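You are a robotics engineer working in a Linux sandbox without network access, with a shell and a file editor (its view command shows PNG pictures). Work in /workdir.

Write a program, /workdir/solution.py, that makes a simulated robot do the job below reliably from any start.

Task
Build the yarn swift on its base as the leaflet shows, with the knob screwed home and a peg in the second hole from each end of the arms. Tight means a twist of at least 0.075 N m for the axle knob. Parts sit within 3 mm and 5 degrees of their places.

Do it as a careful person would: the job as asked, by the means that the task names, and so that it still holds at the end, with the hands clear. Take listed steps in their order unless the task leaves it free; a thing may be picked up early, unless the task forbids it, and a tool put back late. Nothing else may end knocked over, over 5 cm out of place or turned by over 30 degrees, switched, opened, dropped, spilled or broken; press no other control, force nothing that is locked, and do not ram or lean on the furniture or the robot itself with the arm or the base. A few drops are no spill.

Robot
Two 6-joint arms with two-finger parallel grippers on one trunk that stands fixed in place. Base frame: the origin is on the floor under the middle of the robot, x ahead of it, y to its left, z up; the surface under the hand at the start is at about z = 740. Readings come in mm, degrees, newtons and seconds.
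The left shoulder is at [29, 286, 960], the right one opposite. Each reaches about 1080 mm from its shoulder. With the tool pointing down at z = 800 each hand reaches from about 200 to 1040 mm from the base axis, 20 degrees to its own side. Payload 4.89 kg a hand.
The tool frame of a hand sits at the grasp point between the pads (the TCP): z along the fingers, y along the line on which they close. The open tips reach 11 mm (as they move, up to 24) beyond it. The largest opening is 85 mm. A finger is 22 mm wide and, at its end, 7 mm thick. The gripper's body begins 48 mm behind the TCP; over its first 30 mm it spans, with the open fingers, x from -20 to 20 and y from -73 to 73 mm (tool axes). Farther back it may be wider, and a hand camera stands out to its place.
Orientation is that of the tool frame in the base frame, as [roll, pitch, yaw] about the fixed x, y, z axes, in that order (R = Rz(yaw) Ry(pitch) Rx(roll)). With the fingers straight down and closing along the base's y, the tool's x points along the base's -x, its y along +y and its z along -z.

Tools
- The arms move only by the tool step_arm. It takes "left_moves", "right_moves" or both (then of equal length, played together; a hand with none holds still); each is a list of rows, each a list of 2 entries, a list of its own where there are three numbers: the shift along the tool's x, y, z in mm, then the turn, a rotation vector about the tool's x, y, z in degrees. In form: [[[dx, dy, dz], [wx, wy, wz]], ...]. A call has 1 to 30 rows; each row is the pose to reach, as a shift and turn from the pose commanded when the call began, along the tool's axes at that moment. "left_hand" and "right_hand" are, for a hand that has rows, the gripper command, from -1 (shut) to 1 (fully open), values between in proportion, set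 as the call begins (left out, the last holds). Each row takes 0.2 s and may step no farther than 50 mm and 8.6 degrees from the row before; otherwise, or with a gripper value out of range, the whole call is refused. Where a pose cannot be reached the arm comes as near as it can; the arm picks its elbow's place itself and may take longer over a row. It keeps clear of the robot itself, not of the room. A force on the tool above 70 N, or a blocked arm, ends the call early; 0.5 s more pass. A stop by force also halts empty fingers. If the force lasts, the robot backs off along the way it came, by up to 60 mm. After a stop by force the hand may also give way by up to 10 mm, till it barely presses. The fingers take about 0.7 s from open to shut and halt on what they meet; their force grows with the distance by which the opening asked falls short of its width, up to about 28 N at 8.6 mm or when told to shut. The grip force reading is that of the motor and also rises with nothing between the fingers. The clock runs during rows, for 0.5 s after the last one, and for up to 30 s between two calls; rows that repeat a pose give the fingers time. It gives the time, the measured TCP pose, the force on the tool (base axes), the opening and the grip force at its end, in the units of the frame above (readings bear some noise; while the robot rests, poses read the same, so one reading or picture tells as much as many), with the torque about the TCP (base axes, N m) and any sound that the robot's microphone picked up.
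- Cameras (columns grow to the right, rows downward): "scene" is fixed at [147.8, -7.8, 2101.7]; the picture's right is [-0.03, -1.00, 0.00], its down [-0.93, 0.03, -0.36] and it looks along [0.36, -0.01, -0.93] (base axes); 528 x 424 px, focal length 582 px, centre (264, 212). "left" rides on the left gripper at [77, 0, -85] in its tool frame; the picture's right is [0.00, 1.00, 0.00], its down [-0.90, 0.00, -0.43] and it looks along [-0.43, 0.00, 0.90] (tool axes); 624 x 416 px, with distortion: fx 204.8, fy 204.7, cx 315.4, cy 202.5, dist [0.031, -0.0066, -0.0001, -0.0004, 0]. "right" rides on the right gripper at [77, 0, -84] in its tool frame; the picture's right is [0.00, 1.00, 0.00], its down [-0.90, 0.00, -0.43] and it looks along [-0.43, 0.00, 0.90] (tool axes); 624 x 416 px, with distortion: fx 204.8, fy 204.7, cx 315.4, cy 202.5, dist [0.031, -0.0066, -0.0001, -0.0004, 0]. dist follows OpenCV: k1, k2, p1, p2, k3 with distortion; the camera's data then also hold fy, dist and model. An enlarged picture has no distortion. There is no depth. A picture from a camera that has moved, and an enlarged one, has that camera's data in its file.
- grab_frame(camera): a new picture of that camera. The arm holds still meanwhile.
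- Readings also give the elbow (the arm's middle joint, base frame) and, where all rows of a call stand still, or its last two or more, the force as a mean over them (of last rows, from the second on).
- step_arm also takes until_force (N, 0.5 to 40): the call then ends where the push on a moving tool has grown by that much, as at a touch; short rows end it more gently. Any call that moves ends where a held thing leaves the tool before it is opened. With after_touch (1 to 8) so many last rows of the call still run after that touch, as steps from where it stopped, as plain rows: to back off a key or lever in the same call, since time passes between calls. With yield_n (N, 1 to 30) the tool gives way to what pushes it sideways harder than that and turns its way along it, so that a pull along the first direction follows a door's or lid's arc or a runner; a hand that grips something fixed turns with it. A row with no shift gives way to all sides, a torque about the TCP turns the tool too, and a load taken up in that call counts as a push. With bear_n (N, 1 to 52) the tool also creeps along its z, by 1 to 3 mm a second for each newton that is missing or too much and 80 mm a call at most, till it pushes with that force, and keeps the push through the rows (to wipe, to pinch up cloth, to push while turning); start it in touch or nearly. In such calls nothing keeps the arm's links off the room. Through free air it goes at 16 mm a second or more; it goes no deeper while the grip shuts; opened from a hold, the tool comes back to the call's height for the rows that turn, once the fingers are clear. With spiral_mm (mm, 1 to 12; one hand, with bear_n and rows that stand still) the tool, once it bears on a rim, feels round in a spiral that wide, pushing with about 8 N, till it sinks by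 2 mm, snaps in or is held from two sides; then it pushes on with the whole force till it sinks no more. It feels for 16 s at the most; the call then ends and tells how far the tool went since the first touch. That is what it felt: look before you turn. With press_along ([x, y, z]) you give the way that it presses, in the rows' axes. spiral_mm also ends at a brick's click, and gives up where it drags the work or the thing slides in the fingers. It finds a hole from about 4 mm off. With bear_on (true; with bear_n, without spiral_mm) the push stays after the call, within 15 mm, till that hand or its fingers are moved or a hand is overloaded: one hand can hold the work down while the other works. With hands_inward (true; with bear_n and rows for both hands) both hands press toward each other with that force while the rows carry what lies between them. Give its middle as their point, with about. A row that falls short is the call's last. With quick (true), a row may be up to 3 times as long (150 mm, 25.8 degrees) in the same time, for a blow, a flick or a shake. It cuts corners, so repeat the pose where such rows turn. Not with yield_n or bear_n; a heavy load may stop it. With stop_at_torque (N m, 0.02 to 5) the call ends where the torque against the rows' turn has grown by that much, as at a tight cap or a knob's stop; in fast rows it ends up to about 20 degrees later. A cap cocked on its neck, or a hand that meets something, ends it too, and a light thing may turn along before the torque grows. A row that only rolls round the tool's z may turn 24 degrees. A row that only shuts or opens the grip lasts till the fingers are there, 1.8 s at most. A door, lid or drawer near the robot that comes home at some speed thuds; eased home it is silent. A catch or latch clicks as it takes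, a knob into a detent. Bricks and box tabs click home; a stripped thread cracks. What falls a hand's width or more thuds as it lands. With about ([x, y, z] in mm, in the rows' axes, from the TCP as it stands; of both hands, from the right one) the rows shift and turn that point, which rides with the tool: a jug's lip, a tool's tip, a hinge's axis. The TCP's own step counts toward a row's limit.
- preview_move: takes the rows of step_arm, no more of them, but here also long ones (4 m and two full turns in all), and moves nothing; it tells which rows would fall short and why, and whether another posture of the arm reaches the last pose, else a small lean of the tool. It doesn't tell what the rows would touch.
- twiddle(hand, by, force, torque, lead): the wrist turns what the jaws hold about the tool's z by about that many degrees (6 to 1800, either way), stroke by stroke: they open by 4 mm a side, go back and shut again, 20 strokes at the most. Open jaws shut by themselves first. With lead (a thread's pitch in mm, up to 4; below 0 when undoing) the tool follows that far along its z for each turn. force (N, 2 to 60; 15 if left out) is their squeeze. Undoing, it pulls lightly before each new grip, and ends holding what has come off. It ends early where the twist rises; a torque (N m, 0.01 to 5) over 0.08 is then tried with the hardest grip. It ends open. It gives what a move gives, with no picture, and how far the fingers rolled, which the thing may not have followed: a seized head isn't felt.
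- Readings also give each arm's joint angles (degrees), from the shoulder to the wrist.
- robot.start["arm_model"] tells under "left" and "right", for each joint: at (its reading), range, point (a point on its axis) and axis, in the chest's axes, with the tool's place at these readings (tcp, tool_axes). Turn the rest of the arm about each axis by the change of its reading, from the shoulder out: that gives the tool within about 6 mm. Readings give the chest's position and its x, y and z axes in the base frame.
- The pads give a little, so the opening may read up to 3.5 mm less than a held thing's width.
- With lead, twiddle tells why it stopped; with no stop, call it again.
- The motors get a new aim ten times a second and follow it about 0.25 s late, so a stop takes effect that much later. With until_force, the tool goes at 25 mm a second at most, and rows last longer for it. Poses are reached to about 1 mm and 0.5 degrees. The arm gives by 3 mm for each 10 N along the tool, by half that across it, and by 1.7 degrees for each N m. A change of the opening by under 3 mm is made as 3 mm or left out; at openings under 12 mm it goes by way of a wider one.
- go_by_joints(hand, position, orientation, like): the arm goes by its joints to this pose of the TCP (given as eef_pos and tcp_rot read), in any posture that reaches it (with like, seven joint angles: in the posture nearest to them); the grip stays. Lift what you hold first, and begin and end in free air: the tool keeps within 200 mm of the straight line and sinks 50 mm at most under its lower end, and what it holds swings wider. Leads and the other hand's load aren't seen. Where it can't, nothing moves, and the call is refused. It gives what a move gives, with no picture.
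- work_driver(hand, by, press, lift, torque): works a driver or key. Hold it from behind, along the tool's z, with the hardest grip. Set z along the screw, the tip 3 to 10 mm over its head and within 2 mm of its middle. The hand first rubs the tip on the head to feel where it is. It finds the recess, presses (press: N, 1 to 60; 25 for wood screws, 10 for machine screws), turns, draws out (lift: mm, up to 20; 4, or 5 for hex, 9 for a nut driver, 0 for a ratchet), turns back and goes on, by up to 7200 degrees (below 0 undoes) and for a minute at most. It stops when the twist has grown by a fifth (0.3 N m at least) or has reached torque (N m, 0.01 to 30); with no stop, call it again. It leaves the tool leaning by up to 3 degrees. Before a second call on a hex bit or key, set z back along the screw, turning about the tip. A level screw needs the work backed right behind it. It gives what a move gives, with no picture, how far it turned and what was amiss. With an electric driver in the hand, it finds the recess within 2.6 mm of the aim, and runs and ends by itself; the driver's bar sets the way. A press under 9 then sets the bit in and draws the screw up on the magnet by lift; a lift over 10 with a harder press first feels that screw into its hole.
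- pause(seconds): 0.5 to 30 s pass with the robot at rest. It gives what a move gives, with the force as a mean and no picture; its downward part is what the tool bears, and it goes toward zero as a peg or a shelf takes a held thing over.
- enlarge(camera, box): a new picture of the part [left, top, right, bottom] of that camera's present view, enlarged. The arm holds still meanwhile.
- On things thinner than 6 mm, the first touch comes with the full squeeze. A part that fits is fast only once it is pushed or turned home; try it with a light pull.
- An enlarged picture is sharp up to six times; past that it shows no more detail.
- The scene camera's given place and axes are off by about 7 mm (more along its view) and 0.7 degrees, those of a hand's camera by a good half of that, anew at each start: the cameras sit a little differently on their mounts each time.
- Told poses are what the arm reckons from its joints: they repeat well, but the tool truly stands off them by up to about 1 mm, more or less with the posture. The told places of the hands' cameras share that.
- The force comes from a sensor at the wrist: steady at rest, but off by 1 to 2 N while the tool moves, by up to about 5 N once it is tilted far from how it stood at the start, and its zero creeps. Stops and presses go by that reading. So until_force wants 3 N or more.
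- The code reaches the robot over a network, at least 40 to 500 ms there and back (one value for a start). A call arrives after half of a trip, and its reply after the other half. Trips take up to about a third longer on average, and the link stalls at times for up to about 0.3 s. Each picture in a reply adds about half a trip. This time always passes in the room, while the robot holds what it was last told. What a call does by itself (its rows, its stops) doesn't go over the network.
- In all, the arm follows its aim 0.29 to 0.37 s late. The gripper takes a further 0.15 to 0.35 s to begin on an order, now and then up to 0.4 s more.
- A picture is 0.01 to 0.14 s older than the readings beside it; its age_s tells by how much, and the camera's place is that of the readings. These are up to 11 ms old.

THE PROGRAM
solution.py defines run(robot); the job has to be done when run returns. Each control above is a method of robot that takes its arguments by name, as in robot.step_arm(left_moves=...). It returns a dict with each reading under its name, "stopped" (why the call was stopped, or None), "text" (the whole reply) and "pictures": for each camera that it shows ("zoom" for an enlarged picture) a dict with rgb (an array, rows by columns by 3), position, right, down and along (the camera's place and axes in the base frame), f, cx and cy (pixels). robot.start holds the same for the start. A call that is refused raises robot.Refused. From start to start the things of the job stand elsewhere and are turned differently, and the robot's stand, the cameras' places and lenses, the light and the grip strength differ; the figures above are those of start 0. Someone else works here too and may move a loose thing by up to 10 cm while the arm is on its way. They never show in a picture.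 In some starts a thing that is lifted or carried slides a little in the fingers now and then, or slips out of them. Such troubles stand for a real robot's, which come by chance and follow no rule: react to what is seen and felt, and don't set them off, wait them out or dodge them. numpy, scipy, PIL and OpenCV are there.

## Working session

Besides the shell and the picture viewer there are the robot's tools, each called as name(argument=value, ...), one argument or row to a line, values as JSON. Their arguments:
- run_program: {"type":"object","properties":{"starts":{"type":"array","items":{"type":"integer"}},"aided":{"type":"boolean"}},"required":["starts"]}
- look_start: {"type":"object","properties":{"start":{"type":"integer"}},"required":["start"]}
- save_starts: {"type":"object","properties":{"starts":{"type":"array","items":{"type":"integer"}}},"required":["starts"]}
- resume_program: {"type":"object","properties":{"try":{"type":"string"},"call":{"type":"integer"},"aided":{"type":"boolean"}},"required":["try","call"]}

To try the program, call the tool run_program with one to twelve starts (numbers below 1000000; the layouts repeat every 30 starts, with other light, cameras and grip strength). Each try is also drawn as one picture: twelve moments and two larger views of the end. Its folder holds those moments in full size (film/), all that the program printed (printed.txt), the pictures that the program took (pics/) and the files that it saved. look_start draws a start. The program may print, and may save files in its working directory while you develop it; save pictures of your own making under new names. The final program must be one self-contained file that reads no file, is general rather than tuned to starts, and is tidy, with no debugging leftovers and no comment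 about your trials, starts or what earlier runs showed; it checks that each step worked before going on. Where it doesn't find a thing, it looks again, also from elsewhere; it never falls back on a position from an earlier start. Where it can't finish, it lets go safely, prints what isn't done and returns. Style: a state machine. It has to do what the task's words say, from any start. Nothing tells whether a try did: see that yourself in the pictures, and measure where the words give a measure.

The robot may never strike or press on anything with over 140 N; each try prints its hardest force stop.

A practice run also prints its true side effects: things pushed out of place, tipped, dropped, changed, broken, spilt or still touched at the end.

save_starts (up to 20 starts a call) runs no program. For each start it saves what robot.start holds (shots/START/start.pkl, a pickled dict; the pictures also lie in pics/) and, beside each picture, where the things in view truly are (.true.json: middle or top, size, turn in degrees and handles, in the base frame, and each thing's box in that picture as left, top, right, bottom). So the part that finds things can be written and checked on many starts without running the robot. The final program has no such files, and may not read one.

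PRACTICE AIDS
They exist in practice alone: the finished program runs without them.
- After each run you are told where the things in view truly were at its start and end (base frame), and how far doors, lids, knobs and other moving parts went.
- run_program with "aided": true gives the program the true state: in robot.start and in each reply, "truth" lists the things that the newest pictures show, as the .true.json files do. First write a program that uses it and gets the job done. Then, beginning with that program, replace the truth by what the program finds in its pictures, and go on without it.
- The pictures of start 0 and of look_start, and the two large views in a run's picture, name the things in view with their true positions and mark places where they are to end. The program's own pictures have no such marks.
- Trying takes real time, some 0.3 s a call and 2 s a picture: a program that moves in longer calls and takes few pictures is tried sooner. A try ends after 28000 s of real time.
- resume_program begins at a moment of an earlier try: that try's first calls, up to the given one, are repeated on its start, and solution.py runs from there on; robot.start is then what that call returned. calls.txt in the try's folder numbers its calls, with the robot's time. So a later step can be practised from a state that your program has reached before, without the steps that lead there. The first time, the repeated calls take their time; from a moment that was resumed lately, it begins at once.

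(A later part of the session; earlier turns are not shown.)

```bash
cd /workdir; cat dev/mock.py | head -220; cat dev/x_drop.py; cat dev/hook.py; cat dev/build.sh
```

```text
"""Offline logic test of solution.py (dev build): ideal arm, ideal vision, random landings of dropped parts."""
import sys,pickle,glob,json,os,time
os.makedirs('/tmp/mock',exist_ok=True); SRC=open('/workdir/solution.py').read(); os.chdir('/tmp/mock')
exec(compile(SRC,'solution.py','exec'))
cv2.setNumThreads(1)
start=int(sys.argv[1]); seed=int(sys.argv[2]) if len(sys.argv)>2 else 0; rng=np.random.default_rng(seed); _rng=np.random.default_rng(seed)
S=pickle.load(open('/workdir/shots/%d/start.pkl'%start,'rb'))
T={}
for f in glob.glob('/workdir/shots/%d/pics/*.true.json'%start):
    d=json.load(open(f))
    for t in (d if isinstance(d,list) else d['things']):
        if t['name'] in _N: T[t['name'],tuple(t['centre'])]=t
TRUE=[]
for (n,c),t in T.items():
    k=_N[n]; p=np.array(c,float); yaw=t['yaw']
    if k=='base': p[2]=752
    if 'tray' in k: p[2]=748; yaw+=90
    TRUE.append(Thing(k,Pose(p,turn(Z,yaw))))
arms=sorted([t for t in TRUE if t.kind=='arm'],key=lambda t:t.pose.p[1]); arms[1].pose=arms[1].pose@Pose(R=OVERTURNED)
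assert len(TRUE)==16,len(TRUE)
for t in TRUE:
    if t.kind=='knob' : t.pose=Pose(t.pose.p*FLAT+758*Z)
TRUE.append(Thing('leaflet',Pose([t for t in TRUE if t.kind=='base'][0].pose.p*FLAT+[215,-40,740],turn(Z,rng.uniform(-10,5))@LEANING)))
def nearest(shape,guess,reach):
    c=[t for t in TRUE if t.shape is shape or (shape is ARM_MIDDLE and t.kind=='arm')]
    t=min(c,key=lambda t:norm(t.pose.p-guess.p))
    pose=min(equivalents(t.kind,t.pose) if 'tray' not in t.kind and t.kind!='leaflet' else [t.pose],key=lambda p:norm(turn_of(p.R@guess.R.T)))
    if t.kind not in BARS and 'tray' not in t.kind and t.kind!='leaflet': pose=Pose(pose.p,swing(guess.axis,pose.axis)@guess.R)
    return pose if norm(pose.p-guess.p)<2.5*reach+2 and norm(turn_of(pose.R@guess.R.T))<25 else None
def _fp(views,shape,guess,spread,reach=4.0,others=(),frame=None,calibrate=False):
    p=nearest(shape,guess,reach); return Fit(p,0.75,200) if p else Fit(guess,0.1,200)
def guesses(view,kind,lies,floor,count): return [t.pose for t in TRUE if t.kind==kind and norm((t.pose.p-view.camera.p)[:2])<450]
def standing_pegs(views,floor): return []
def colour_match(*a): return 0.9
def colour_cast(*a): return np.zeros(2)
def land(t):
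    """A random resting pose near where it was let go."""
    w=World(); w.things=[x for x in TRUE if x is not t]
    lies={'peg':[LYING],'rest':[UPRIGHT],'hub':[UPRIGHT]*3+[LYING],'knob':[UPRIGHT,OVERTURNED,turn(Y,50)]}.get(t.kind) or [levelled(t.pose).R]*3+[t.pose.R@ON_SIDE,t.pose.R@OVERTURNED]*int(os.environ.get('FLIP',0))
    for n in range(500):
        R=turn(Z,rng.uniform(0,360) if t.kind not in BARS else rng.normal(0,15+n))@lies[rng.integers(len(lies))]
        p=t.pose.p*FLAT+rng.normal(0,30+n/2,3)*FLAT
        for floor in (740,748):
            pose=Pose(p+(floor+0.3-(t.shape.skin@R.T)[:,2].min())*Z,R); pts=pose(t.shape.skin)
            if min(x.shape.distance(x.pose.local(pts)).min() for x in w.things)>0 and pts[:,0].max()<BASE.pose.p[0]+215: t.pose=pose; _log('  LANDS',t.kind,_ps(pose)); return
BASE=[t for t in TRUE if t.kind=='base'][0]
class Fake:
    Refused=type('Refused',(Exception,),{}); start=S
    def __init__(s):
        s.pose={};s.op={};s.held={};s.eye={};s.clock=0
        for h in('left','right'):
            s.pose[h]=Pose(S[h+'_eef_pos'],Rotation.from_euler('xyz',S[h+'_tcp_rot'],degrees=True).as_matrix()); s.op[h]=85; s.held[h]=None; s.eye[h]=s.pose[h].inv()@camera_pose(S['pictures'][h])
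    def reply(s,stopped=None,**k):
        r=dict(stopped=stopped,text='',clock=s.clock,**k)
        for h in s.pose: r.update({h+'_eef_pos':s.pose[h].p.round(2).tolist(),h+'_tcp_rot':Rotation.from_matrix(s.pose[h].R).as_euler('xyz',degrees=True),h+'_opening':s.op[h],h+'_ft_force':[0,0,0],h+'_wrist_torque':[0,0,0]})
        return r
    def grip(s,h,op):
        j=_ST['job']
        if s.held[h] and op>s.op[h]+2:
            t=s.held[h][0]; s.held[h]=None
            if not any(x and x[0] is t for x in s.held.values()):
                if _ST['state']=='align': land(t)
                elif _ST['state']=='set_down':
                    if t.kind in BARS: t.pose=levelled(t.pose)
        if not s.held[h] and op<5 and _ST['state'] not in('survey','drag','screw'):
            tip=s.pose[h](15*Z); t=min((t for t in TRUE if 'tray' not in t.kind),key=lambda t:t.shape.distance(t.pose.local([tip]))[0]+20*(t.kind!=j.part.kind))
            if t.shape.distance(t.pose.local([tip]))[0]<12 and _ST['state']!='align':
                ext=s.pose[h].local(t.skin); s.held[h]=(t,s.pose[h].inv()@t.pose); s.op[h]=float(np.ptp(ext[np.abs(ext[:,0])<12][:,1])); return
        if not s.held[h]: s.op[h]=op
    def step_arm(s,**k):
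        j=_ST['job']; stopped=None
        for h in s.pose:
            if h+'_moves' not in k: continue
            rows=k[h+'_moves']; assert 1<=len(rows)<=30; p0=last=s.pose[h]; H=[x for x in j.hands if x.name==h][0]
            if h+'_hand' in k: s.grip(h,(k[h+'_hand']+1)/2*85)
            for d,w in rows:
                p=p0@Pose(d,turn(np.array(w),1)); assert norm(p.p-last.p)<=50 and norm(turn_of(p.R@last.R.T))<=8.6; last=p; s.clock+=0.2
                if H.posture(p)[0]<0 or abs(H.posture(p)[1])>178: _log('  UNREACHABLE',_ST['state'],np.array(H.posture(p)))
                t=s.held[h] and s.held[h][0]
                if t and 'until_force' in k and _ST['state'] in('insert','set_down'):
                    q=p@s.held[h][1]
                    floor=q.p[2]-j.seat(j.step)[0].p[2]-9*(t.kind=='knob') if _ST['state']=='insert' else q(t.shape.skin)[:,2].min()-(748 if any(x.shape.distance(x.pose.local([q.p*FLAT+744*Z]))[0]<0 for x in TRUE if 'tray' in x.kind) else 740)
                    if floor<0: p=p.moved(-floor*Z); stopped='the force on the tool changed'
                if not t and s.op[h]<5 and 'until_force' in k and _ST['state'] in('survey','drag','screw'):
                    pts=p(gripper_shape(0).skin); d=min(x.shape.distance(x.pose.local(pts)).min() for x in TRUE)
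                    if k['until_force']==15: s.dragged.pose=s.dragged.pose.moved((p.p-s.pose[h].p)*FLAT*(0.5 if s.dragged.kind=='peg' else 1))
                    elif d<0: p=p.moved(-d*Z); stopped='force'; s.dragged=min(TRUE,key=lambda x:x.shape.distance(x.pose.local(pts)).min())
                s.pose[h]=p
                if t:
                    old=t.pose; t.pose=p@s.held[h][1]
                    if _ST['state']=='turn_arms':
                        for x in TRUE:
                            if x is not t and x.kind in('arm','peg','rest') and x.pose.p[2]>800 and norm((x.pose.p-BASE.pose.p)[:2])<135: x.pose=t.pose@old.inv()@x.pose
                pts=p(gripper_shape(round(s.op[h])).skin)
                if t and _ST['state'] not in('insert','grasp','turn_arms','release','recover'): pts=np.concatenate([pts,t.skin])
                for x in TRUE:
                    if x is not t and norm(x.pose.p-p.p)<420:
                        d=x.shape.distance(x.pose.local(pts)).min()
                        if d<-2.1 or x.shape.distance(x.pose.local(H.wrist(p))).min()<57: _log('  COLLISION',_ST['state'],x.kind,'%.0f'%d)
                if stopped: break
        s.clock+=0.5; return s.reply(stopped)
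    def pause(s,seconds): s.clock+=seconds; return s.reply()
    def twiddle(s,hand,**k):
        t=[t for t in TRUE if t.kind=='knob'][0]; t.pose=Pose(BASE.pose.p+78*Z); s.held[hand]=None; s.op[hand]=48
        for x in TRUE:
            if x.kind=='arm': x.pose=Pose(BASE.pose.p,turn(Z,4))@Pose(-BASE.pose.p)@x.pose
        return s.reply('torque')
    def grab_frame(s,camera,box=None):
        c=s.pose[camera]@s.eye[camera]; pic=dict(rgb=np.zeros((16,24,3),np.uint8),position=c.p,right=c.R[:,0],down=c.R[:,1],along=c.R[:,2],f=8,cx=12,cy=8)
        return s.reply(pictures={camera:pic,'zoom':pic})
    enlarge=grab_frame
if os.environ.get('STEPS'): _STEPS,_END=eval(os.environ['STEPS']),99
t0=time.time(); run(Fake()); os.replace('log.txt','log_%d_%d.txt'%(start,seed))
L='\n'.join(_LOG); print(start,seed,'cpu %.0f'%(time.time()-t0),'collisions',L.count('COLLISION'),'unreachable',L.count('UNREACHABLE'),'set_down',L.count(' set_down '),'turn',L.count(' turn_arms '),'hand_over',L.count(' hand_over '),'drag',L.count(' drag '))
# dev only: lets the load go in the first carry of chosen steps
_rng = np.random.default_rng(); _DROPPED = collections.Counter(); _LEFT = {}
_mv = Hand.move
def _move(s, poses, step=40.0, opening=None):
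    j = _ST['job']
    if j.step >= _END: raise KeyboardInterrupt
    if s.load and _DROPPED[j.step] < _STEPS.get(j.step, 0) and _ST['state'] == 'align':
        left = _LEFT.setdefault(j.step, _rng.uniform(30, 420)); last = s.aim; path = []
        for p in poses:
            n = int(norm(p.p - last.p) / 40) + 1
            path += [Pose(last.p + (p.p - last.p) * k / n, turn(turn_of(p.R @ last.R.T), k / n) @ last.R) for k in range(1, n + 1)]; last = p
        d = np.cumsum([norm(b.p - a.p) for a, b in zip([s.aim] + path, path)])
        if d[-1] > left or _LEFT.get((j.step, 'n'), 0) >= 1:
            k = max(min(int(np.searchsorted(d, left)), len(path) - 1) - 2, 0); _DROPPED[j.step] += 1; _LEFT.clear()
            if k: s.follow(path[:k])
            s.follow(path[k:k + 4], opening=s.opening + 12); s.set_opening(0)
            _log('  DROP', j.step_name, s.pose.p); raise Trouble('dropped')
        _LEFT[j.step] -= d[-1]; _LEFT[j.step, 'n'] = 1
    return _mv(s, poses, step, opening)
Hand.move = _move
def _custom(job):
    try: job.run()
    except KeyboardInterrupt: print('END OF TEST')
_pr = print
def print(*a):
    if 'dropped' in str(a[0]) or 'no grip' in str(a[0]): _log('PRINT', *a)
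    else: _pr(*a)


# ======================= dev hook (not part of the final program)
import pickle as _pk, time as _tm, traceback as _tb, builtins as _bi
np.set_printoptions(precision=2, suppress=True, linewidth=200)
_VERB = False; _LOG = []; _SHOTS = []; _ST = dict(calls=0, truth={}, state='', clock=0, job=None)
_N = {'cross foot':'foot','swift hub':'hub','swift arm':'arm','skein peg':'peg','yarn rest':'rest','axle knob':'knob','swift base':'base','arm board':'arm tray','fittings board':'fittings tray'}
def _log(*a): _LOG.append('[%d %.0fs] ' % (_ST['calls'], _ST['clock']) + ' '.join(str(x) for x in a))
def _ps(p): return '%s y%.1f ax%s%s' % (p.p, p.yaw, np.round(np.degrees(p.axis[:2]), 1), 'v' if p.axis[2] < 0 else '')
def _tr(kind, p):
    c = [t for t in _ST['truth'].get(kind, [])]
    if not c: return ''
    t = min(c, key=lambda t: norm(np.array(t['centre']) - p))
    return 'T%s y%s t%s' % (np.round(p - np.array(t['centre']) + (34 * Z if kind == 'base' else 0), 1), t['yaw'], t['tilt'])
class _Robot:
    def __init__(s, r): s.r = r; s.start = r.start; s.Refused = r.Refused
    def __getattr__(s, name):
        f = getattr(s.r, name)
        def g(**kw):
            _ST['calls'] += 1
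            try: r = f(**kw)
            except Exception as e:
                _log('REFUSED', name, e); raise
            _ST['clock'] = r.get('clock', _ST['clock'])
            if r.get('truth'):
                d = {}
                for t in r['truth']: d.setdefault(_N.get(t['name']), []).append(t)
                _ST['truth'].update(d)
            h = kw.get('hand') or kw.get('camera') or ('left' if 'left_moves' in kw else 'right' if 'right_moves' in kw else _ST['job'].hand.name)
            extra = [l for l in r['text'].split('\n') if l and not l.startswith(('left', 'right', 'chest', 'clock', 'stopped', 'picture', 'hardest'))] if name not in ('enlarge', 'grab_frame') else []
            if r['stopped'] or extra or any(k in kw for k in ('until_force', 'bear_n')):
                _log('  .', name, {k: v for k, v in kw.items() if 'moves' not in k}, r[h + '_eef_pos'], 'F', r[h + '_ft_force'], 'T', r[h + '_wrist_torque'], 'op', r[h + '_opening'], (r['stopped'] or '')[:60], extra or '')
            if name in ('enlarge', 'grab_frame'):
                H = [x for x in _ST['job'].hands if x.name == h][0]
                pic = dict(r['pictures']['zoom' if name == 'enlarge' else h])
                pic['jpg'] = cv2.imencode('.jpg', pic.pop('rgb'), [1, 97, cv2.IMWRITE_JPEG_SAMPLING_FACTOR, cv2.IMWRITE_JPEG_SAMPLING_FACTOR_444])[1]
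                tp = camera_pose(pic) @ H.eye.inv()
                if _VERB: _log('    pic creep', tp.p - H.pose.p, 'vs aim', tp.p - H.aim.p, turn_of(tp.R @ H.aim.R.T))
                pic.update(pose=(tp.p, tp.R), opening=H.opening, hand=h, tag='%s/%s' % (_ST['job'].step_name, _ST['state']), truth=r.get('truth'),
                           mount=(H.mount.p, H.mount.R), cast=H.cast, world=[(t.kind, t.pose.p, t.pose.R) for t in _ST['job'].world.things], hold=H.load and (H.load.kind, H.hold.p, H.hold.R))
                _SHOTS.append(pic)
            return r
        return g
def _wrap(cls, name, after=None, state=False):
    if not hasattr(cls, name): return
    f = getattr(cls, name)
    def g(s, *a, **k):
        if state: _ST['state'] = name; _log('==', s.step_name, name, s.hand.name, 'pic', len(_SHOTS))
        old = after and after(s, a, None, None)
        r = f(s, *a, **k)
        if after: after(s, a, r, old or True)
        return r
    g.__name__ = name
    setattr(cls, name, g)
_FITS = []
_fp = fit_pose
def fit_pose(*a, **k):
    f = _fp(*a, **k); _FITS.append(f); return f
def _refit(s, a, r, old):
    if old is None: _FITS.clear(); return a[0].pose
    f = ([f for f in _FITS if f.pose is a[0].pose] or [max(_FITS, key=lambda f: f.score)])[0]
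    _log('  refit', a[0].kind, r, 's%.2f n%d' % (f.score, f.points), [round(x.score, 2) for x in _FITS] if len(_FITS) > 1 else '', _ps(f.pose), 'd', f.pose.p - old.p, _tr(a[0].kind, f.pose.p))
def _hold(s, a, r, old):
    if old is None: _FITS.clear(); return s.hand.hold
    h = s.hand; f = max(_FITS[1:] or _FITS, key=lambda f: f.score); w = h.pose.inv() @ f.pose
    _log('  hold s%.2f/%.2f' % (_FITS[0].score, f.score), h.hold.p, 'd', h.hold.p - old.p, turn_of(h.hold.R @ old.R.T), 'alt', w.p - old.p, turn_of(w.R @ old.R.T), _tr(h.load.kind, (h.pose @ h.hold).p))
def _cal(s, a, r, old):
    if old is None: _FITS.clear(); return
    _log('  calibrate', r, [round(f.score, 2) for f in _FITS], _ps(a[0].pose), s.hand.mount.p, turn_of(s.hand.mount.R), 'cast', s.hand.cast)
def _plan(s, a, r, old):
    if old is not None and r and _ST['state'] == 'inspect': _log('  plan', r[0].name, r[1].kind, _ps(r[1].pose), 'grip', GRIPS[r[1].kind].index(r[2]))
def _stock(s, a, r, old):
    if old is None: return [list(s.things)]
    _log('  stock', '; '.join('%s %s' % (t.kind, _ps(t.pose)) for t in s.things if t not in old[0]))
def _susp(s, a, r, old):
    if old is not None: _log('  suspects', a[1], '; '.join(_ps(t.pose) for t in r[:4]), 'TRUTH', [(t['centre'], t['yaw'], t['tilt']) for t in _ST['truth'].get(a[1], [])])
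_wrap(World, 'suspects', _susp)
def _leaf(s, a, r, old):
    if old is not None: _log('  leaflet', [_ps(t.pose) for t in s.of_kind('leaflet')])
_wrap(World, 'find_leaflet', _leaf)
def _settle(s, a, r, old):
    if old is None: return [_ST['calls']]
    _log('  settle x%d' % (_ST['calls'] - old[0]), 'goal', a[0].p, 'miss', s.pose.p - a[0].p, turn_of(s.pose.R @ a[0].R.T), 'slack/roll', np.array(s.posture(s.pose)))
_wrap(Job, 'refit', _refit); _wrap(Job, 'measure_hold', _hold); _wrap(Job, 'calibrate', _cal); _wrap(Job, 'plan', _plan); _wrap(Job, 'plan_relay', _plan); _wrap(World, 'take_stock', _stock); _wrap(Hand, 'settle_at', _settle)
for _n in 'survey choose inspect search grasp align insert screw release check recover finish give_up set_down turn_arms review hand_over drag remeasure reach_knob'.split(): _wrap(Job, _n, state=True)
def print(*a):
    _log('PRINT', *a); _bi.print(*[str(x)[:150] for x in a])
def run(robot):
    t = _tm.time(); job = _ST['job'] = Job(_Robot(robot))
    try:
        if '_custom' in globals(): _custom(job)
        else: job.run()
    except Exception: _log(_tb.format_exc()); _bi.print(_tb.format_exc()[-600:])
    finally:
        _log('real %.0f s cpu %.0f s pics %d' % (_tm.time() - t, _tm.process_time(), len(_SHOTS)))
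        open('log.txt', 'w').write('\n'.join(_LOG) + '\n'); _pk.dump(_SHOTS, open('shots.pkl', 'wb'))
#!/bin/sh
cd /workdir
if [ "$1" = final ]; then cat src/*.py > solution.py; else cat src/*.py dev/hook.py $1 > solution.py; fi
python -c "import ast;ast.parse(open('solution.py').read())" && wc -l solution.py
```

```bash
cd /workdir; wc -l /tmp/mock/log_3_1.txt; grep -n "COLLISION" /tmp/mock/log_3_1.txt; tail -80 /tmp/mock/log_3_1.txt | cut -c1-220
```

```text
418 /tmp/mock/log_3_1.txt
144:[279 378s]   COLLISION hand_over arm -6
[573 745s]   hold s0.75/0.75 [-17.21   0.    45.34] d [0. 0. 0.] [ 0. -0. -0.] alt [0. 0. 0.] [ 0. -0. -0.] 
[574 746s]   settle x1 goal [544.27  -4.22 923.23] miss [0. 0. 0.] [ 0. -0. -0.] slack/roll [63.38 -0.81]
[574 746s] == peg 3 insert right pic 182
[575 748s]   . step_arm {'until_force': 5} [544.27, -4.22, 902.23] F [0, 0, 0] T [0, 0, 0] op 13.314791228132176 the force on the tool changed 
[575 748s] == peg 3 release right pic 182
[578 751s] == peg 3 check right pic 182
[582 755s]   refit peg True s0.75 n200 [0.75, 0.75] [527.04 -14.17 858.  ] y0.0 ax[0. 0.] d [ 0. -0.  0.] 
[582 755s] == peg 4 choose right pic 184
[582 755s] == peg 4 inspect right pic 184
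[586 759s]   refit peg True s0.75 n200 [0.75, 0.75, 0.75, 0.75, 0.75, 0.75, 0.75, 0.75, 0.1, 0.1, 0.1, 0.1, 0.75, 0.75, 0.1, 0.1, 0.1, 0.1, 0.1, 0.1] [ 682.66 -352.66  755.3 ] y77.0 ax[12.8 55.8] d [0. 0. 0.] 
[586 759s] == peg 4 choose right pic 186
[586 759s] == peg 4 drag right pic 186
[590 765s]   . step_arm {'until_force': 4} [682.66, -356.66, 786.18] F [0, 0, 0] T [0, 0, 0] op 0.0 force 
[592 770s]   . step_arm {'until_force': 15} [682.66, -324.66, 784.68] F [0, 0, 0] T [0, 0, 0] op 0.0  
[593 772s] == peg 4 search right pic 186
[597 776s]   suspects peg [ 682.66 -336.66  755.3 ] y77.0 ax[12.8 55.8] TRUTH []
[601 778s]   refit peg True s0.75 n200 [0.75, 0.75, 0.75, 0.75, 0.75, 0.75, 0.75, 0.75, 0.1, 0.1, 0.1, 0.1, 0.75, 0.75, 0.1, 0.1, 0.1, 0.1, 0.1, 0.1] [ 682.66 -336.66  755.3 ] y77.0 ax[12.8 55.8] d [0. 0. 0.] 
[601 778s] == peg 4 choose right pic 190
[601 778s] == peg 4 inspect right pic 190
[605 782s]   refit peg True s0.75 n200 [0.75, 0.75, 0.75, 0.75, 0.75, 0.75, 0.75, 0.75, 0.1, 0.1, 0.1, 0.1, 0.75, 0.75, 0.1, 0.1, 0.1, 0.1, 0.1, 0.1] [ 682.66 -336.66  755.3 ] y77.0 ax[12.8 55.8] d [0. 0. 0.] 
[605 782s] == peg 4 choose right pic 192
[605 782s] == peg 4 drag right pic 192
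[609 788s]   . step_arm {'until_force': 4} [682.66, -340.66, 786.18] F [0, 0, 0] T [0, 0, 0] op 0.0 force 
[611 793s]   . step_arm {'until_force': 15} [682.66, -308.66, 784.68] F [0, 0, 0] T [0, 0, 0] op 0.0  
[612 795s] == peg 4 search right pic 192
[616 799s]   suspects peg [ 682.66 -320.66  755.3 ] y77.0 ax[12.8 55.8] TRUTH []
[620 802s]   refit peg True s0.75 n200 [0.75, 0.75, 0.75, 0.75, 0.75, 0.75, 0.75, 0.75, 0.1, 0.1, 0.1, 0.1, 0.75, 0.75, 0.1, 0.1, 0.1, 0.1, 0.1, 0.1] [ 682.66 -320.66  755.3 ] y77.0 ax[12.8 55.8] d [0. 0. 0.] 
[620 802s] == peg 4 choose right pic 196
[620 802s] == peg 4 inspect right pic 196
[624 805s]   refit peg True s0.75 n200 [0.75, 0.75, 0.75, 0.75, 0.75, 0.75, 0.75, 0.75, 0.1, 0.1, 0.1, 0.1, 0.75, 0.75, 0.1, 0.1, 0.1, 0.1, 0.1, 0.1] [ 682.66 -320.66  755.3 ] y77.0 ax[12.8 55.8] d [0. 0. 0.] 
[624 805s] == peg 4 choose right pic 198
[624 805s] == peg 4 drag right pic 198
[628 812s]   . step_arm {'until_force': 4} [685.07, -316.66, 788.48] F [0, 0, 0] T [0, 0, 0] op 0.0 force 
[630 817s]   . step_arm {'until_force': 15} [685.07, -348.66, 786.98] F [0, 0, 0] T [0, 0, 0] op 0.0  
[631 819s] == peg 4 search right pic 198
[635 822s]   suspects peg [ 682.66 -336.66  755.3 ] y77.0 ax[12.8 55.8] TRUTH []
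[639 825s]   refit peg True s0.75 n200 [0.75, 0.75, 0.75, 0.75, 0.75, 0.75, 0.75, 0.75, 0.1, 0.1, 0.1, 0.1, 0.75, 0.75, 0.1, 0.1, 0.1, 0.1, 0.1, 0.1] [ 682.66 -336.66  755.3 ] y77.0 ax[12.8 55.8] d [0. 0. 0.] 
[639 825s] == peg 4 choose right pic 202
[639 825s] == peg 4 inspect right pic 202
[643 829s]   refit peg True s0.75 n200 [0.75, 0.75, 0.75, 0.75, 0.75, 0.75, 0.75, 0.75, 0.1, 0.1, 0.1, 0.1, 0.75, 0.75, 0.1, 0.1, 0.1, 0.1, 0.1, 0.1] [ 682.66 -336.66  755.3 ] y77.0 ax[12.8 55.8] d [0. 0. 0.] 
[643 829s] == peg 4 choose right pic 204
[643 829s] == peg 4 drag right pic 204
[647 835s]   . step_arm {'until_force': 4} [682.66, -340.66, 786.18] F [0, 0, 0] T [0, 0, 0] op 0.0 force 
[649 840s]   . step_arm {'until_force': 15} [682.66, -308.66, 784.68] F [0, 0, 0] T [0, 0, 0] op 0.0  
[650 842s] == peg 4 search right pic 204
[654 846s]   suspects peg [ 682.66 -320.66  755.3 ] y77.0 ax[12.8 55.8] TRUTH []
[658 849s]   refit peg True s0.75 n200 [0.75, 0.75, 0.75, 0.75, 0.75, 0.75, 0.75, 0.75, 0.1, 0.1, 0.1, 0.1, 0.75, 0.75, 0.1, 0.1, 0.1, 0.1, 0.1, 0.1] [ 682.66 -320.66  755.3 ] y77.0 ax[12.8 55.8] d [0. 0. 0.] 
[658 849s] == peg 4 choose right pic 208
[658 849s] == peg 4 inspect right pic 208
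[662 852s]   refit peg True s0.75 n200 [0.75, 0.75, 0.75, 0.75, 0.75, 0.75, 0.75, 0.75, 0.1, 0.1, 0.1, 0.1, 0.75, 0.75, 0.1, 0.1, 0.1, 0.1, 0.1, 0.1] [ 682.66 -320.66  755.3 ] y77.0 ax[12.8 55.8] d [0. 0. 0.] 
[662 852s] == peg 4 choose right pic 210
[662 852s] == peg 4 drag right pic 210
[666 859s]   . step_arm {'until_force': 4} [685.08, -316.66, 788.48] F [0, 0, 0] T [0, 0, 0] op 0.0 force 
[668 864s]   . step_arm {'until_force': 15} [685.08, -348.66, 786.98] F [0, 0, 0] T [0, 0, 0] op 0.0  
[669 866s] == peg 4 search right pic 210
[673 869s]   suspects peg [ 682.66 -336.66  755.3 ] y77.0 ax[12.8 55.8] TRUTH []
[677 872s]   refit peg True s0.75 n200 [0.75, 0.75, 0.75, 0.75, 0.75, 0.75, 0.75, 0.75, 0.1, 0.1, 0.1, 0.1, 0.75, 0.75, 0.1, 0.1, 0.1, 0.1, 0.1, 0.1] [ 682.66 -336.66  755.3 ] y77.0 ax[12.8 55.8] d [0. 0. 0.] 
[677 872s] == peg 4 choose right pic 214
[677 872s] == peg 4 inspect right pic 214
[681 876s]   refit peg True s0.75 n200 [0.75, 0.75, 0.75, 0.75, 0.75, 0.75, 0.75, 0.75, 0.1, 0.1, 0.1, 0.1, 0.75, 0.75, 0.1, 0.1, 0.1, 0.1, 0.1, 0.1] [ 682.66 -336.66  755.3 ] y77.0 ax[12.8 55.8] d [0. 0. 0.] 
[681 876s] == peg 4 choose right pic 216
[681 876s] == peg 4 drag right pic 216
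[685 882s]   . step_arm {'until_force': 4} [682.66, -340.65, 786.18] F [0, 0, 0] T [0, 0, 0] op 0.0 force 
[687 887s]   . step_arm {'until_force': 15} [682.66, -308.65, 784.68] F [0, 0, 0] T [0, 0, 0] op 0.0  
[688 889s] == peg 4 search right pic 216
[692 893s]   suspects peg [ 682.66 -320.66  755.3 ] y77.0 ax[12.8 55.8] TRUTH []
[696 896s]   refit peg True s0.75 n200 [0.75, 0.75, 0.75, 0.75, 0.75, 0.75, 0.75, 0.75, 0.1, 0.1, 0.1, 0.1, 0.75, 0.75, 0.1, 0.1, 0.1, 0.1, 0.1, 0.1] [ 682.66 -320.66  755.3 ] y77.0 ax[12.8 55.8] d [0. 0. 0.] 
[696 896s] == peg 4 choose right pic 220
[696 896s] == peg 4 inspect right pic 220
[700 899s]   refit peg True s0.75 n200 [0.75, 0.75, 0.75, 0.75, 0.75, 0.75, 0.75, 0.75, 0.1, 0.1, 0.1, 0.1, 0.75, 0.75, 0.1, 0.1, 0.1, 0.1, 0.1, 0.1] [ 682.66 -320.66  755.3 ] y77.0 ax[12.8 55.8] d [0. 0. 0.] 
[700 899s] == peg 4 choose right pic 222
[700 899s] == peg 4 drag right pic 222
[704 906s]   . step_arm {'until_force': 4} [685.07, -316.66, 788.48] F [0, 0, 0] T [0, 0, 0] op 0.0 force 
[706 911s]   . step_arm {'until_force': 15} [685.07, -348.66, 786.98] F [0, 0, 0] T [0, 0, 0] op 0.0  
[707 913s] == peg 4 search right pic 222
[711 916s]   suspects peg [ 682.66 -336.66  755.3 ] y77.0 ax[12.8 55.8] TRUTH []
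[715 919s]   refit peg True s0.75 n200 [0.75, 0.75, 0.75, 0.75, 0.75, 0.75, 0.75, 0.75, 0.1, 0.1, 0.1, 0.1, 0.75, 0.75, 0.1, 0.1, 0.1, 0.1, 0.1, 0.1] [ 682.66 -336.66  755.3 ] y77.0 ax[12.8 55.8] d [0. 0. 0.] 
[715 919s] == peg 4 give_up right pic 226
[715 919s] PRINT Not done: peg 4, yarn rest 1, yarn rest 2, yarn rest 3, yarn rest 4
[716 922s] real 266 s cpu 265 s pics 226
```

```bash
cd /workdir; sed -n 128,150p /tmp/mock/log_3_1.txt | cut -c1-220; grep -n "LANDS\|DROP\|plan\|settle" /tmp/mock/log_3_1.txt | cut -c1-200
```

```text
[253 342s]   LANDS arm [528.1   12.58 756.3 ] y47.0 ax[-41.9  39.1]v
[255 345s]   DROP upper arm [712.11 -53.54 879.17]
[255 345s] PRINT upper arm: dropped
[255 345s] == upper arm recover left pic 81
[257 348s] == upper arm search left pic 81
[262 358s]   suspects arm [528.1   12.58 756.3 ] y47.0 ax[-41.9  39.1]v TRUTH []
[266 360s]   refit arm True s0.75 n200 [0.75, 0.75, 0.1, 0.1, 0.75, 0.1, 0.75, 0.75, 0.1, 0.75, 0.1, 0.75, 0.75, 0.1, 0.75, 0.1, 0.75, 0.75, 0.1, 0.1, 0.75, 0.1, 0.75, 0.75, 0.1, 0.1, 0.75, 0.1] [528.1   12.58 756.3 ] y4
[266 360s] == upper arm choose right pic 85
[267 364s] == upper arm inspect left pic 85
[271 370s]   refit arm True s0.75 n200 [0.75, 0.75, 0.1, 0.1, 0.75, 0.1, 0.75, 0.75, 0.1, 0.75, 0.1, 0.75, 0.75, 0.1, 0.75, 0.1, 0.75, 0.75, 0.1, 0.1, 0.75, 0.1, 0.75, 0.75, 0.1, 0.1, 0.75, 0.1] [528.1   12.58 756.3 ] y4
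[271 370s]   plan left arm [528.1   12.58 756.3 ] y47.0 ax[-41.9  39.1]v grip 42
[271 370s] == upper arm grasp left pic 87
[273 372s]   refit arm True s0.75 n200  [528.1   12.58 756.3 ] y47.0 ax[-41.9  39.1]v d [0. 0. 0.] 
[274 375s]   . step_arm {'until_force': 7} [476.93, -42.25, 780.27] F [0, 0, 0] T [0, 0, 0] op 38.0  
[278 378s]   hold s0.75/0.75 [75.   -0.   23.97] d [-0. -0.  0.] [ 0. -0. -0.] alt [-0. -0.  0.] [ 0. -0. -0.] 
[278 378s] == upper arm hand_over left pic 89
[279 378s]   COLLISION hand_over arm -6
[280 381s]   hold s0.75/0.75 [75.   -0.   23.97] d [0. 0. 0.] [-0.  0. -0.] alt [0. 0. 0.] [-0.  0. -0.] 
[282 388s]   . step_arm {'until_force': 8} [598.87, -30.3, 954.15] F [0, 0, 0] T [0, 0, 0] op 58.0  
[289 399s]   hold s0.75/0.75 [40.   -0.   17.18] d [ 0. -0. -0.] [-0. -0.  0.] alt [ 0. -0. -0.] [-0. -0.  0.] 
[289 399s] == upper arm align right pic 91
[293 403s]   refit base True s0.75 n200  [652. -50. 752.] y-90.0 ax[0. 0.] d [0. 0. 0.] 
[293 403s]   refit arm True s0.75 n200  [652. -50. 809.] y-45.0 ax[0. 0.] d [0. 0. 0.] 
11:[51 70s]   plan left foot [643. 202. 761.] y-18.0 ax[0. 0.] grip 0
17:[61 80s]   LANDS foot [605.39 138.58 762.8 ] y27.1 ax[ 26.1 -51. ]v
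18:[63 83s]   DROP cross foot [694.   -95.   879.56]
27:[79 107s]   plan left foot [605.39 138.58 762.8 ] y27.1 ax[ 26.1 -51. ]v grip 36
39:[104 149s]   settle x1 goal [694.   -50.   863.56] miss [ 0. -0.  0.] [-0. -0.  0.] slack/roll [178.44  19.76]
48:[116 165s]   plan right hub [ 481. -328.  765.] y-83.0 ax[0. 0.] grip 0
54:[124 173s]   LANDS hub [ 518.4  -298.65  765.8 ] y-86.1 ax[0. 0.]
55:[126 175s]   DROP hub [ 564.81 -222.85  855.79]
64:[140 188s]   plan right hub [ 518.4  -298.65  765.8 ] y-86.1 ax[0. 0.] grip 0
72:[154 202s]   settle x1 goal [652.   -50.   870.07] miss [0. 0. 0.] [ 0.  0. -0.] slack/roll [212.41  -5.17]
81:[167 221s]   plan left arm [659. 319. 758.] y1.0 ax[0. 0.] grip 0
87:[177 233s]   LANDS arm [658.28 122.85 750.3 ] y3.1 ax[ 0. -0.]v
88:[179 235s]   DROP lower arm [ 648.47 -110.11  879.17]
97:[195 259s]   plan left arm [658. 382. 758.] y1.0 ax[ 0. -0.]v grip 18
113:[231 319s]   settle x1 goal [680.28 -78.28 863.18] miss [0.01 0.   0.  ] [-0.  0. -0.] slack/roll [117.59  15.92]
122:[243 331s]   plan left arm [658.28 122.85 750.3 ] y3.1 ax[ 0. -0.]v grip 18
128:[253 342s]   LANDS arm [528.1   12.58 756.3 ] y47.0 ax[-41.9  39.1]v
129:[255 345s]   DROP upper arm [712.11 -53.54 879.17]
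138:[271 370s]   plan left arm [528.1   12.58 756.3 ] y47.0 ax[-41.9  39.1]v grip 42
152:[296 406s]   settle x1 goal [680.28 -21.71 863.17] miss [0.01 0.   0.01] [-0. -0. -0.] slack/roll [175.47 -22.76]
161:[308 420s]   plan right knob [ 475. -465.  758.] y0.0 ax[0. 0.] grip 0
167:[317 430s]   LANDS knob [ 495.87 -347.43  754.3 ] y116.9 ax[0. 0.]v
168:[319 432s]   DROP knob [ 585.04 -248.27  858.67]
177:[333 445s]   plan right knob [ 495.87 -347.43  754.3 ] y116.9 ax[0. 0.]v grip 3
202:[368 503s]   plan right knob [ 533.72 -137.97  758.  ] y0.0 ax[0. 0.] grip 0
203:[368 503s]   plan right knob [ 563.72 -227.97  756.  ] y-90.0 ax[-57.3  -0. ] grip 2
213:[385 533s]   plan right knob [ 533.72 -137.97  750.  ] y105.0 ax[-0. -0.] grip 0
221:[399 548s]   settle x1 goal [652.   -50.   865.17] miss [-0. -0. -0.] [-0.  0.  0.] slack/roll [213.63  -4.54]
239:[416 563s]   plan right peg [ 720. -339.  807.] y-93.0 ax[0. 0.] grip 0
245:[425 572s]   LANDS peg [ 676.48 -209.19  747.3 ] y164.4 ax[-55.2  15.4]
246:[427 575s]   DROP peg 1 [ 715.41 -113.26 1001.13]
255:[440 587s]   plan right peg [ 715. -430.  807.] y-93.0 ax[0. 0.] grip 0
263:[454 604s]   settle x1 goal [687.84  74.96 933.13] miss [ 0.   -0.   -0.01] [0. 0. 0.] slack/roll [95.95 -4.39]
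272:[466 616s]   plan right peg [ 718. -385.  807.] y-93.0 ax[0. 0.] grip 0
278:[474 623s]   LANDS peg [ 682.66 -352.66  755.3 ] y77.0 ax[12.8 55.8]
279:[476 626s]   DROP peg 2 [ 727.11 -352.95  986.13]
288:[489 636s]   plan right peg [ 723. -293.  807.] y-93.0 ax[0. 0.] grip 0
296:[503 650s]   settle x1 goal [776.97 -85.83 933.13] miss [0. 0. 0.] [-0. -0. -0.] slack/roll [104.16  -2.75]
305:[515 661s]   plan right peg [ 503.72 -167.97  755.  ] y-90.0 ax[ -0.  -57.3] grip 3
306:[515 661s]   plan right peg [ 676.48 -209.19  747.3 ] y164.4 ax[-55.2  15.4] grip 13
316:[531 682s]   plan right peg [ 503.72 -167.97  747.  ] y91.6 ax[  0.  -57.3]v grip 4
322:[542 701s]   LANDS peg [ 500.5  -114.02  747.3 ] y175.6 ax[-57.1   4.4]
323:[544 704s]   DROP peg 3 [487.31  14.86 939.23]
332:[560 727s]   plan right peg [ 500.5  -114.02  747.3 ] y175.6 ax[-57.1   4.4] grip 5
340:[574 746s]   settle x1 goal [544.27  -4.22 923.23] miss [0. 0. 0.] [ 0. -0. -0.] slack/roll [63.38 -0.81]
```

```bash
cd /workdir; cat dev/sub.py; cat dev/seq.py; dev/build.sh; (time python dev/mock.py 5 0) 2>&1 | tail -5
```

```text
def sub(path, old, new):
    path='/workdir/src/'+path+'.py' if '/' not in path else path
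    s=open(path).read(); assert s.count(old)==1,(path,old,s.count(old)); open(path,'w').write(s.replace(old,new))
def between(path, a, b, new):
    path='/workdir/src/'+path+'.py' if '/' not in path else path
    s=open(path).read(); assert s.count(a)==1,(a,s.count(a)); i=s.index(a); j=s.index(b,i+1) if b else len(s); open(path,'w').write(s[:i]+new+s[j:])
import re,sys
# compact state sequence of a run
for d in sys.argv[1:]:
    out=[];last=None
    for i,l in enumerate(open(d+'/log.txt'),1):
        m=re.search(r'== (.*) (\w+) (left|right) pic',l)
        if m:
            if m.group(1)!=last: out.append('\n %s@%d:'%(m.group(1),i)); last=m.group(1)
            out.append(m.group(2)[:3] if m.group(2) not in('insert','remeasure','release','recover','review') else {'insert':'INS','remeasure':'rem','release':'rel','recover':'REC','review':'rev'}[m.group(2)])
        elif 'bear_n' in l: out.append('~')
        elif 'refit' in l and 'False' in l: out.append('!')
    print(d,' '.join(out).replace('cho ins gra ali INS','OK>').replace('rel che','.'))
1830 solution.py
5 0 cpu 24 collisions 0 unreachable 0 set_down 0 turn 0 hand_over 0 drag 0

real	0m24.091s
user	0m23.382s
sys	0m0.575s
```

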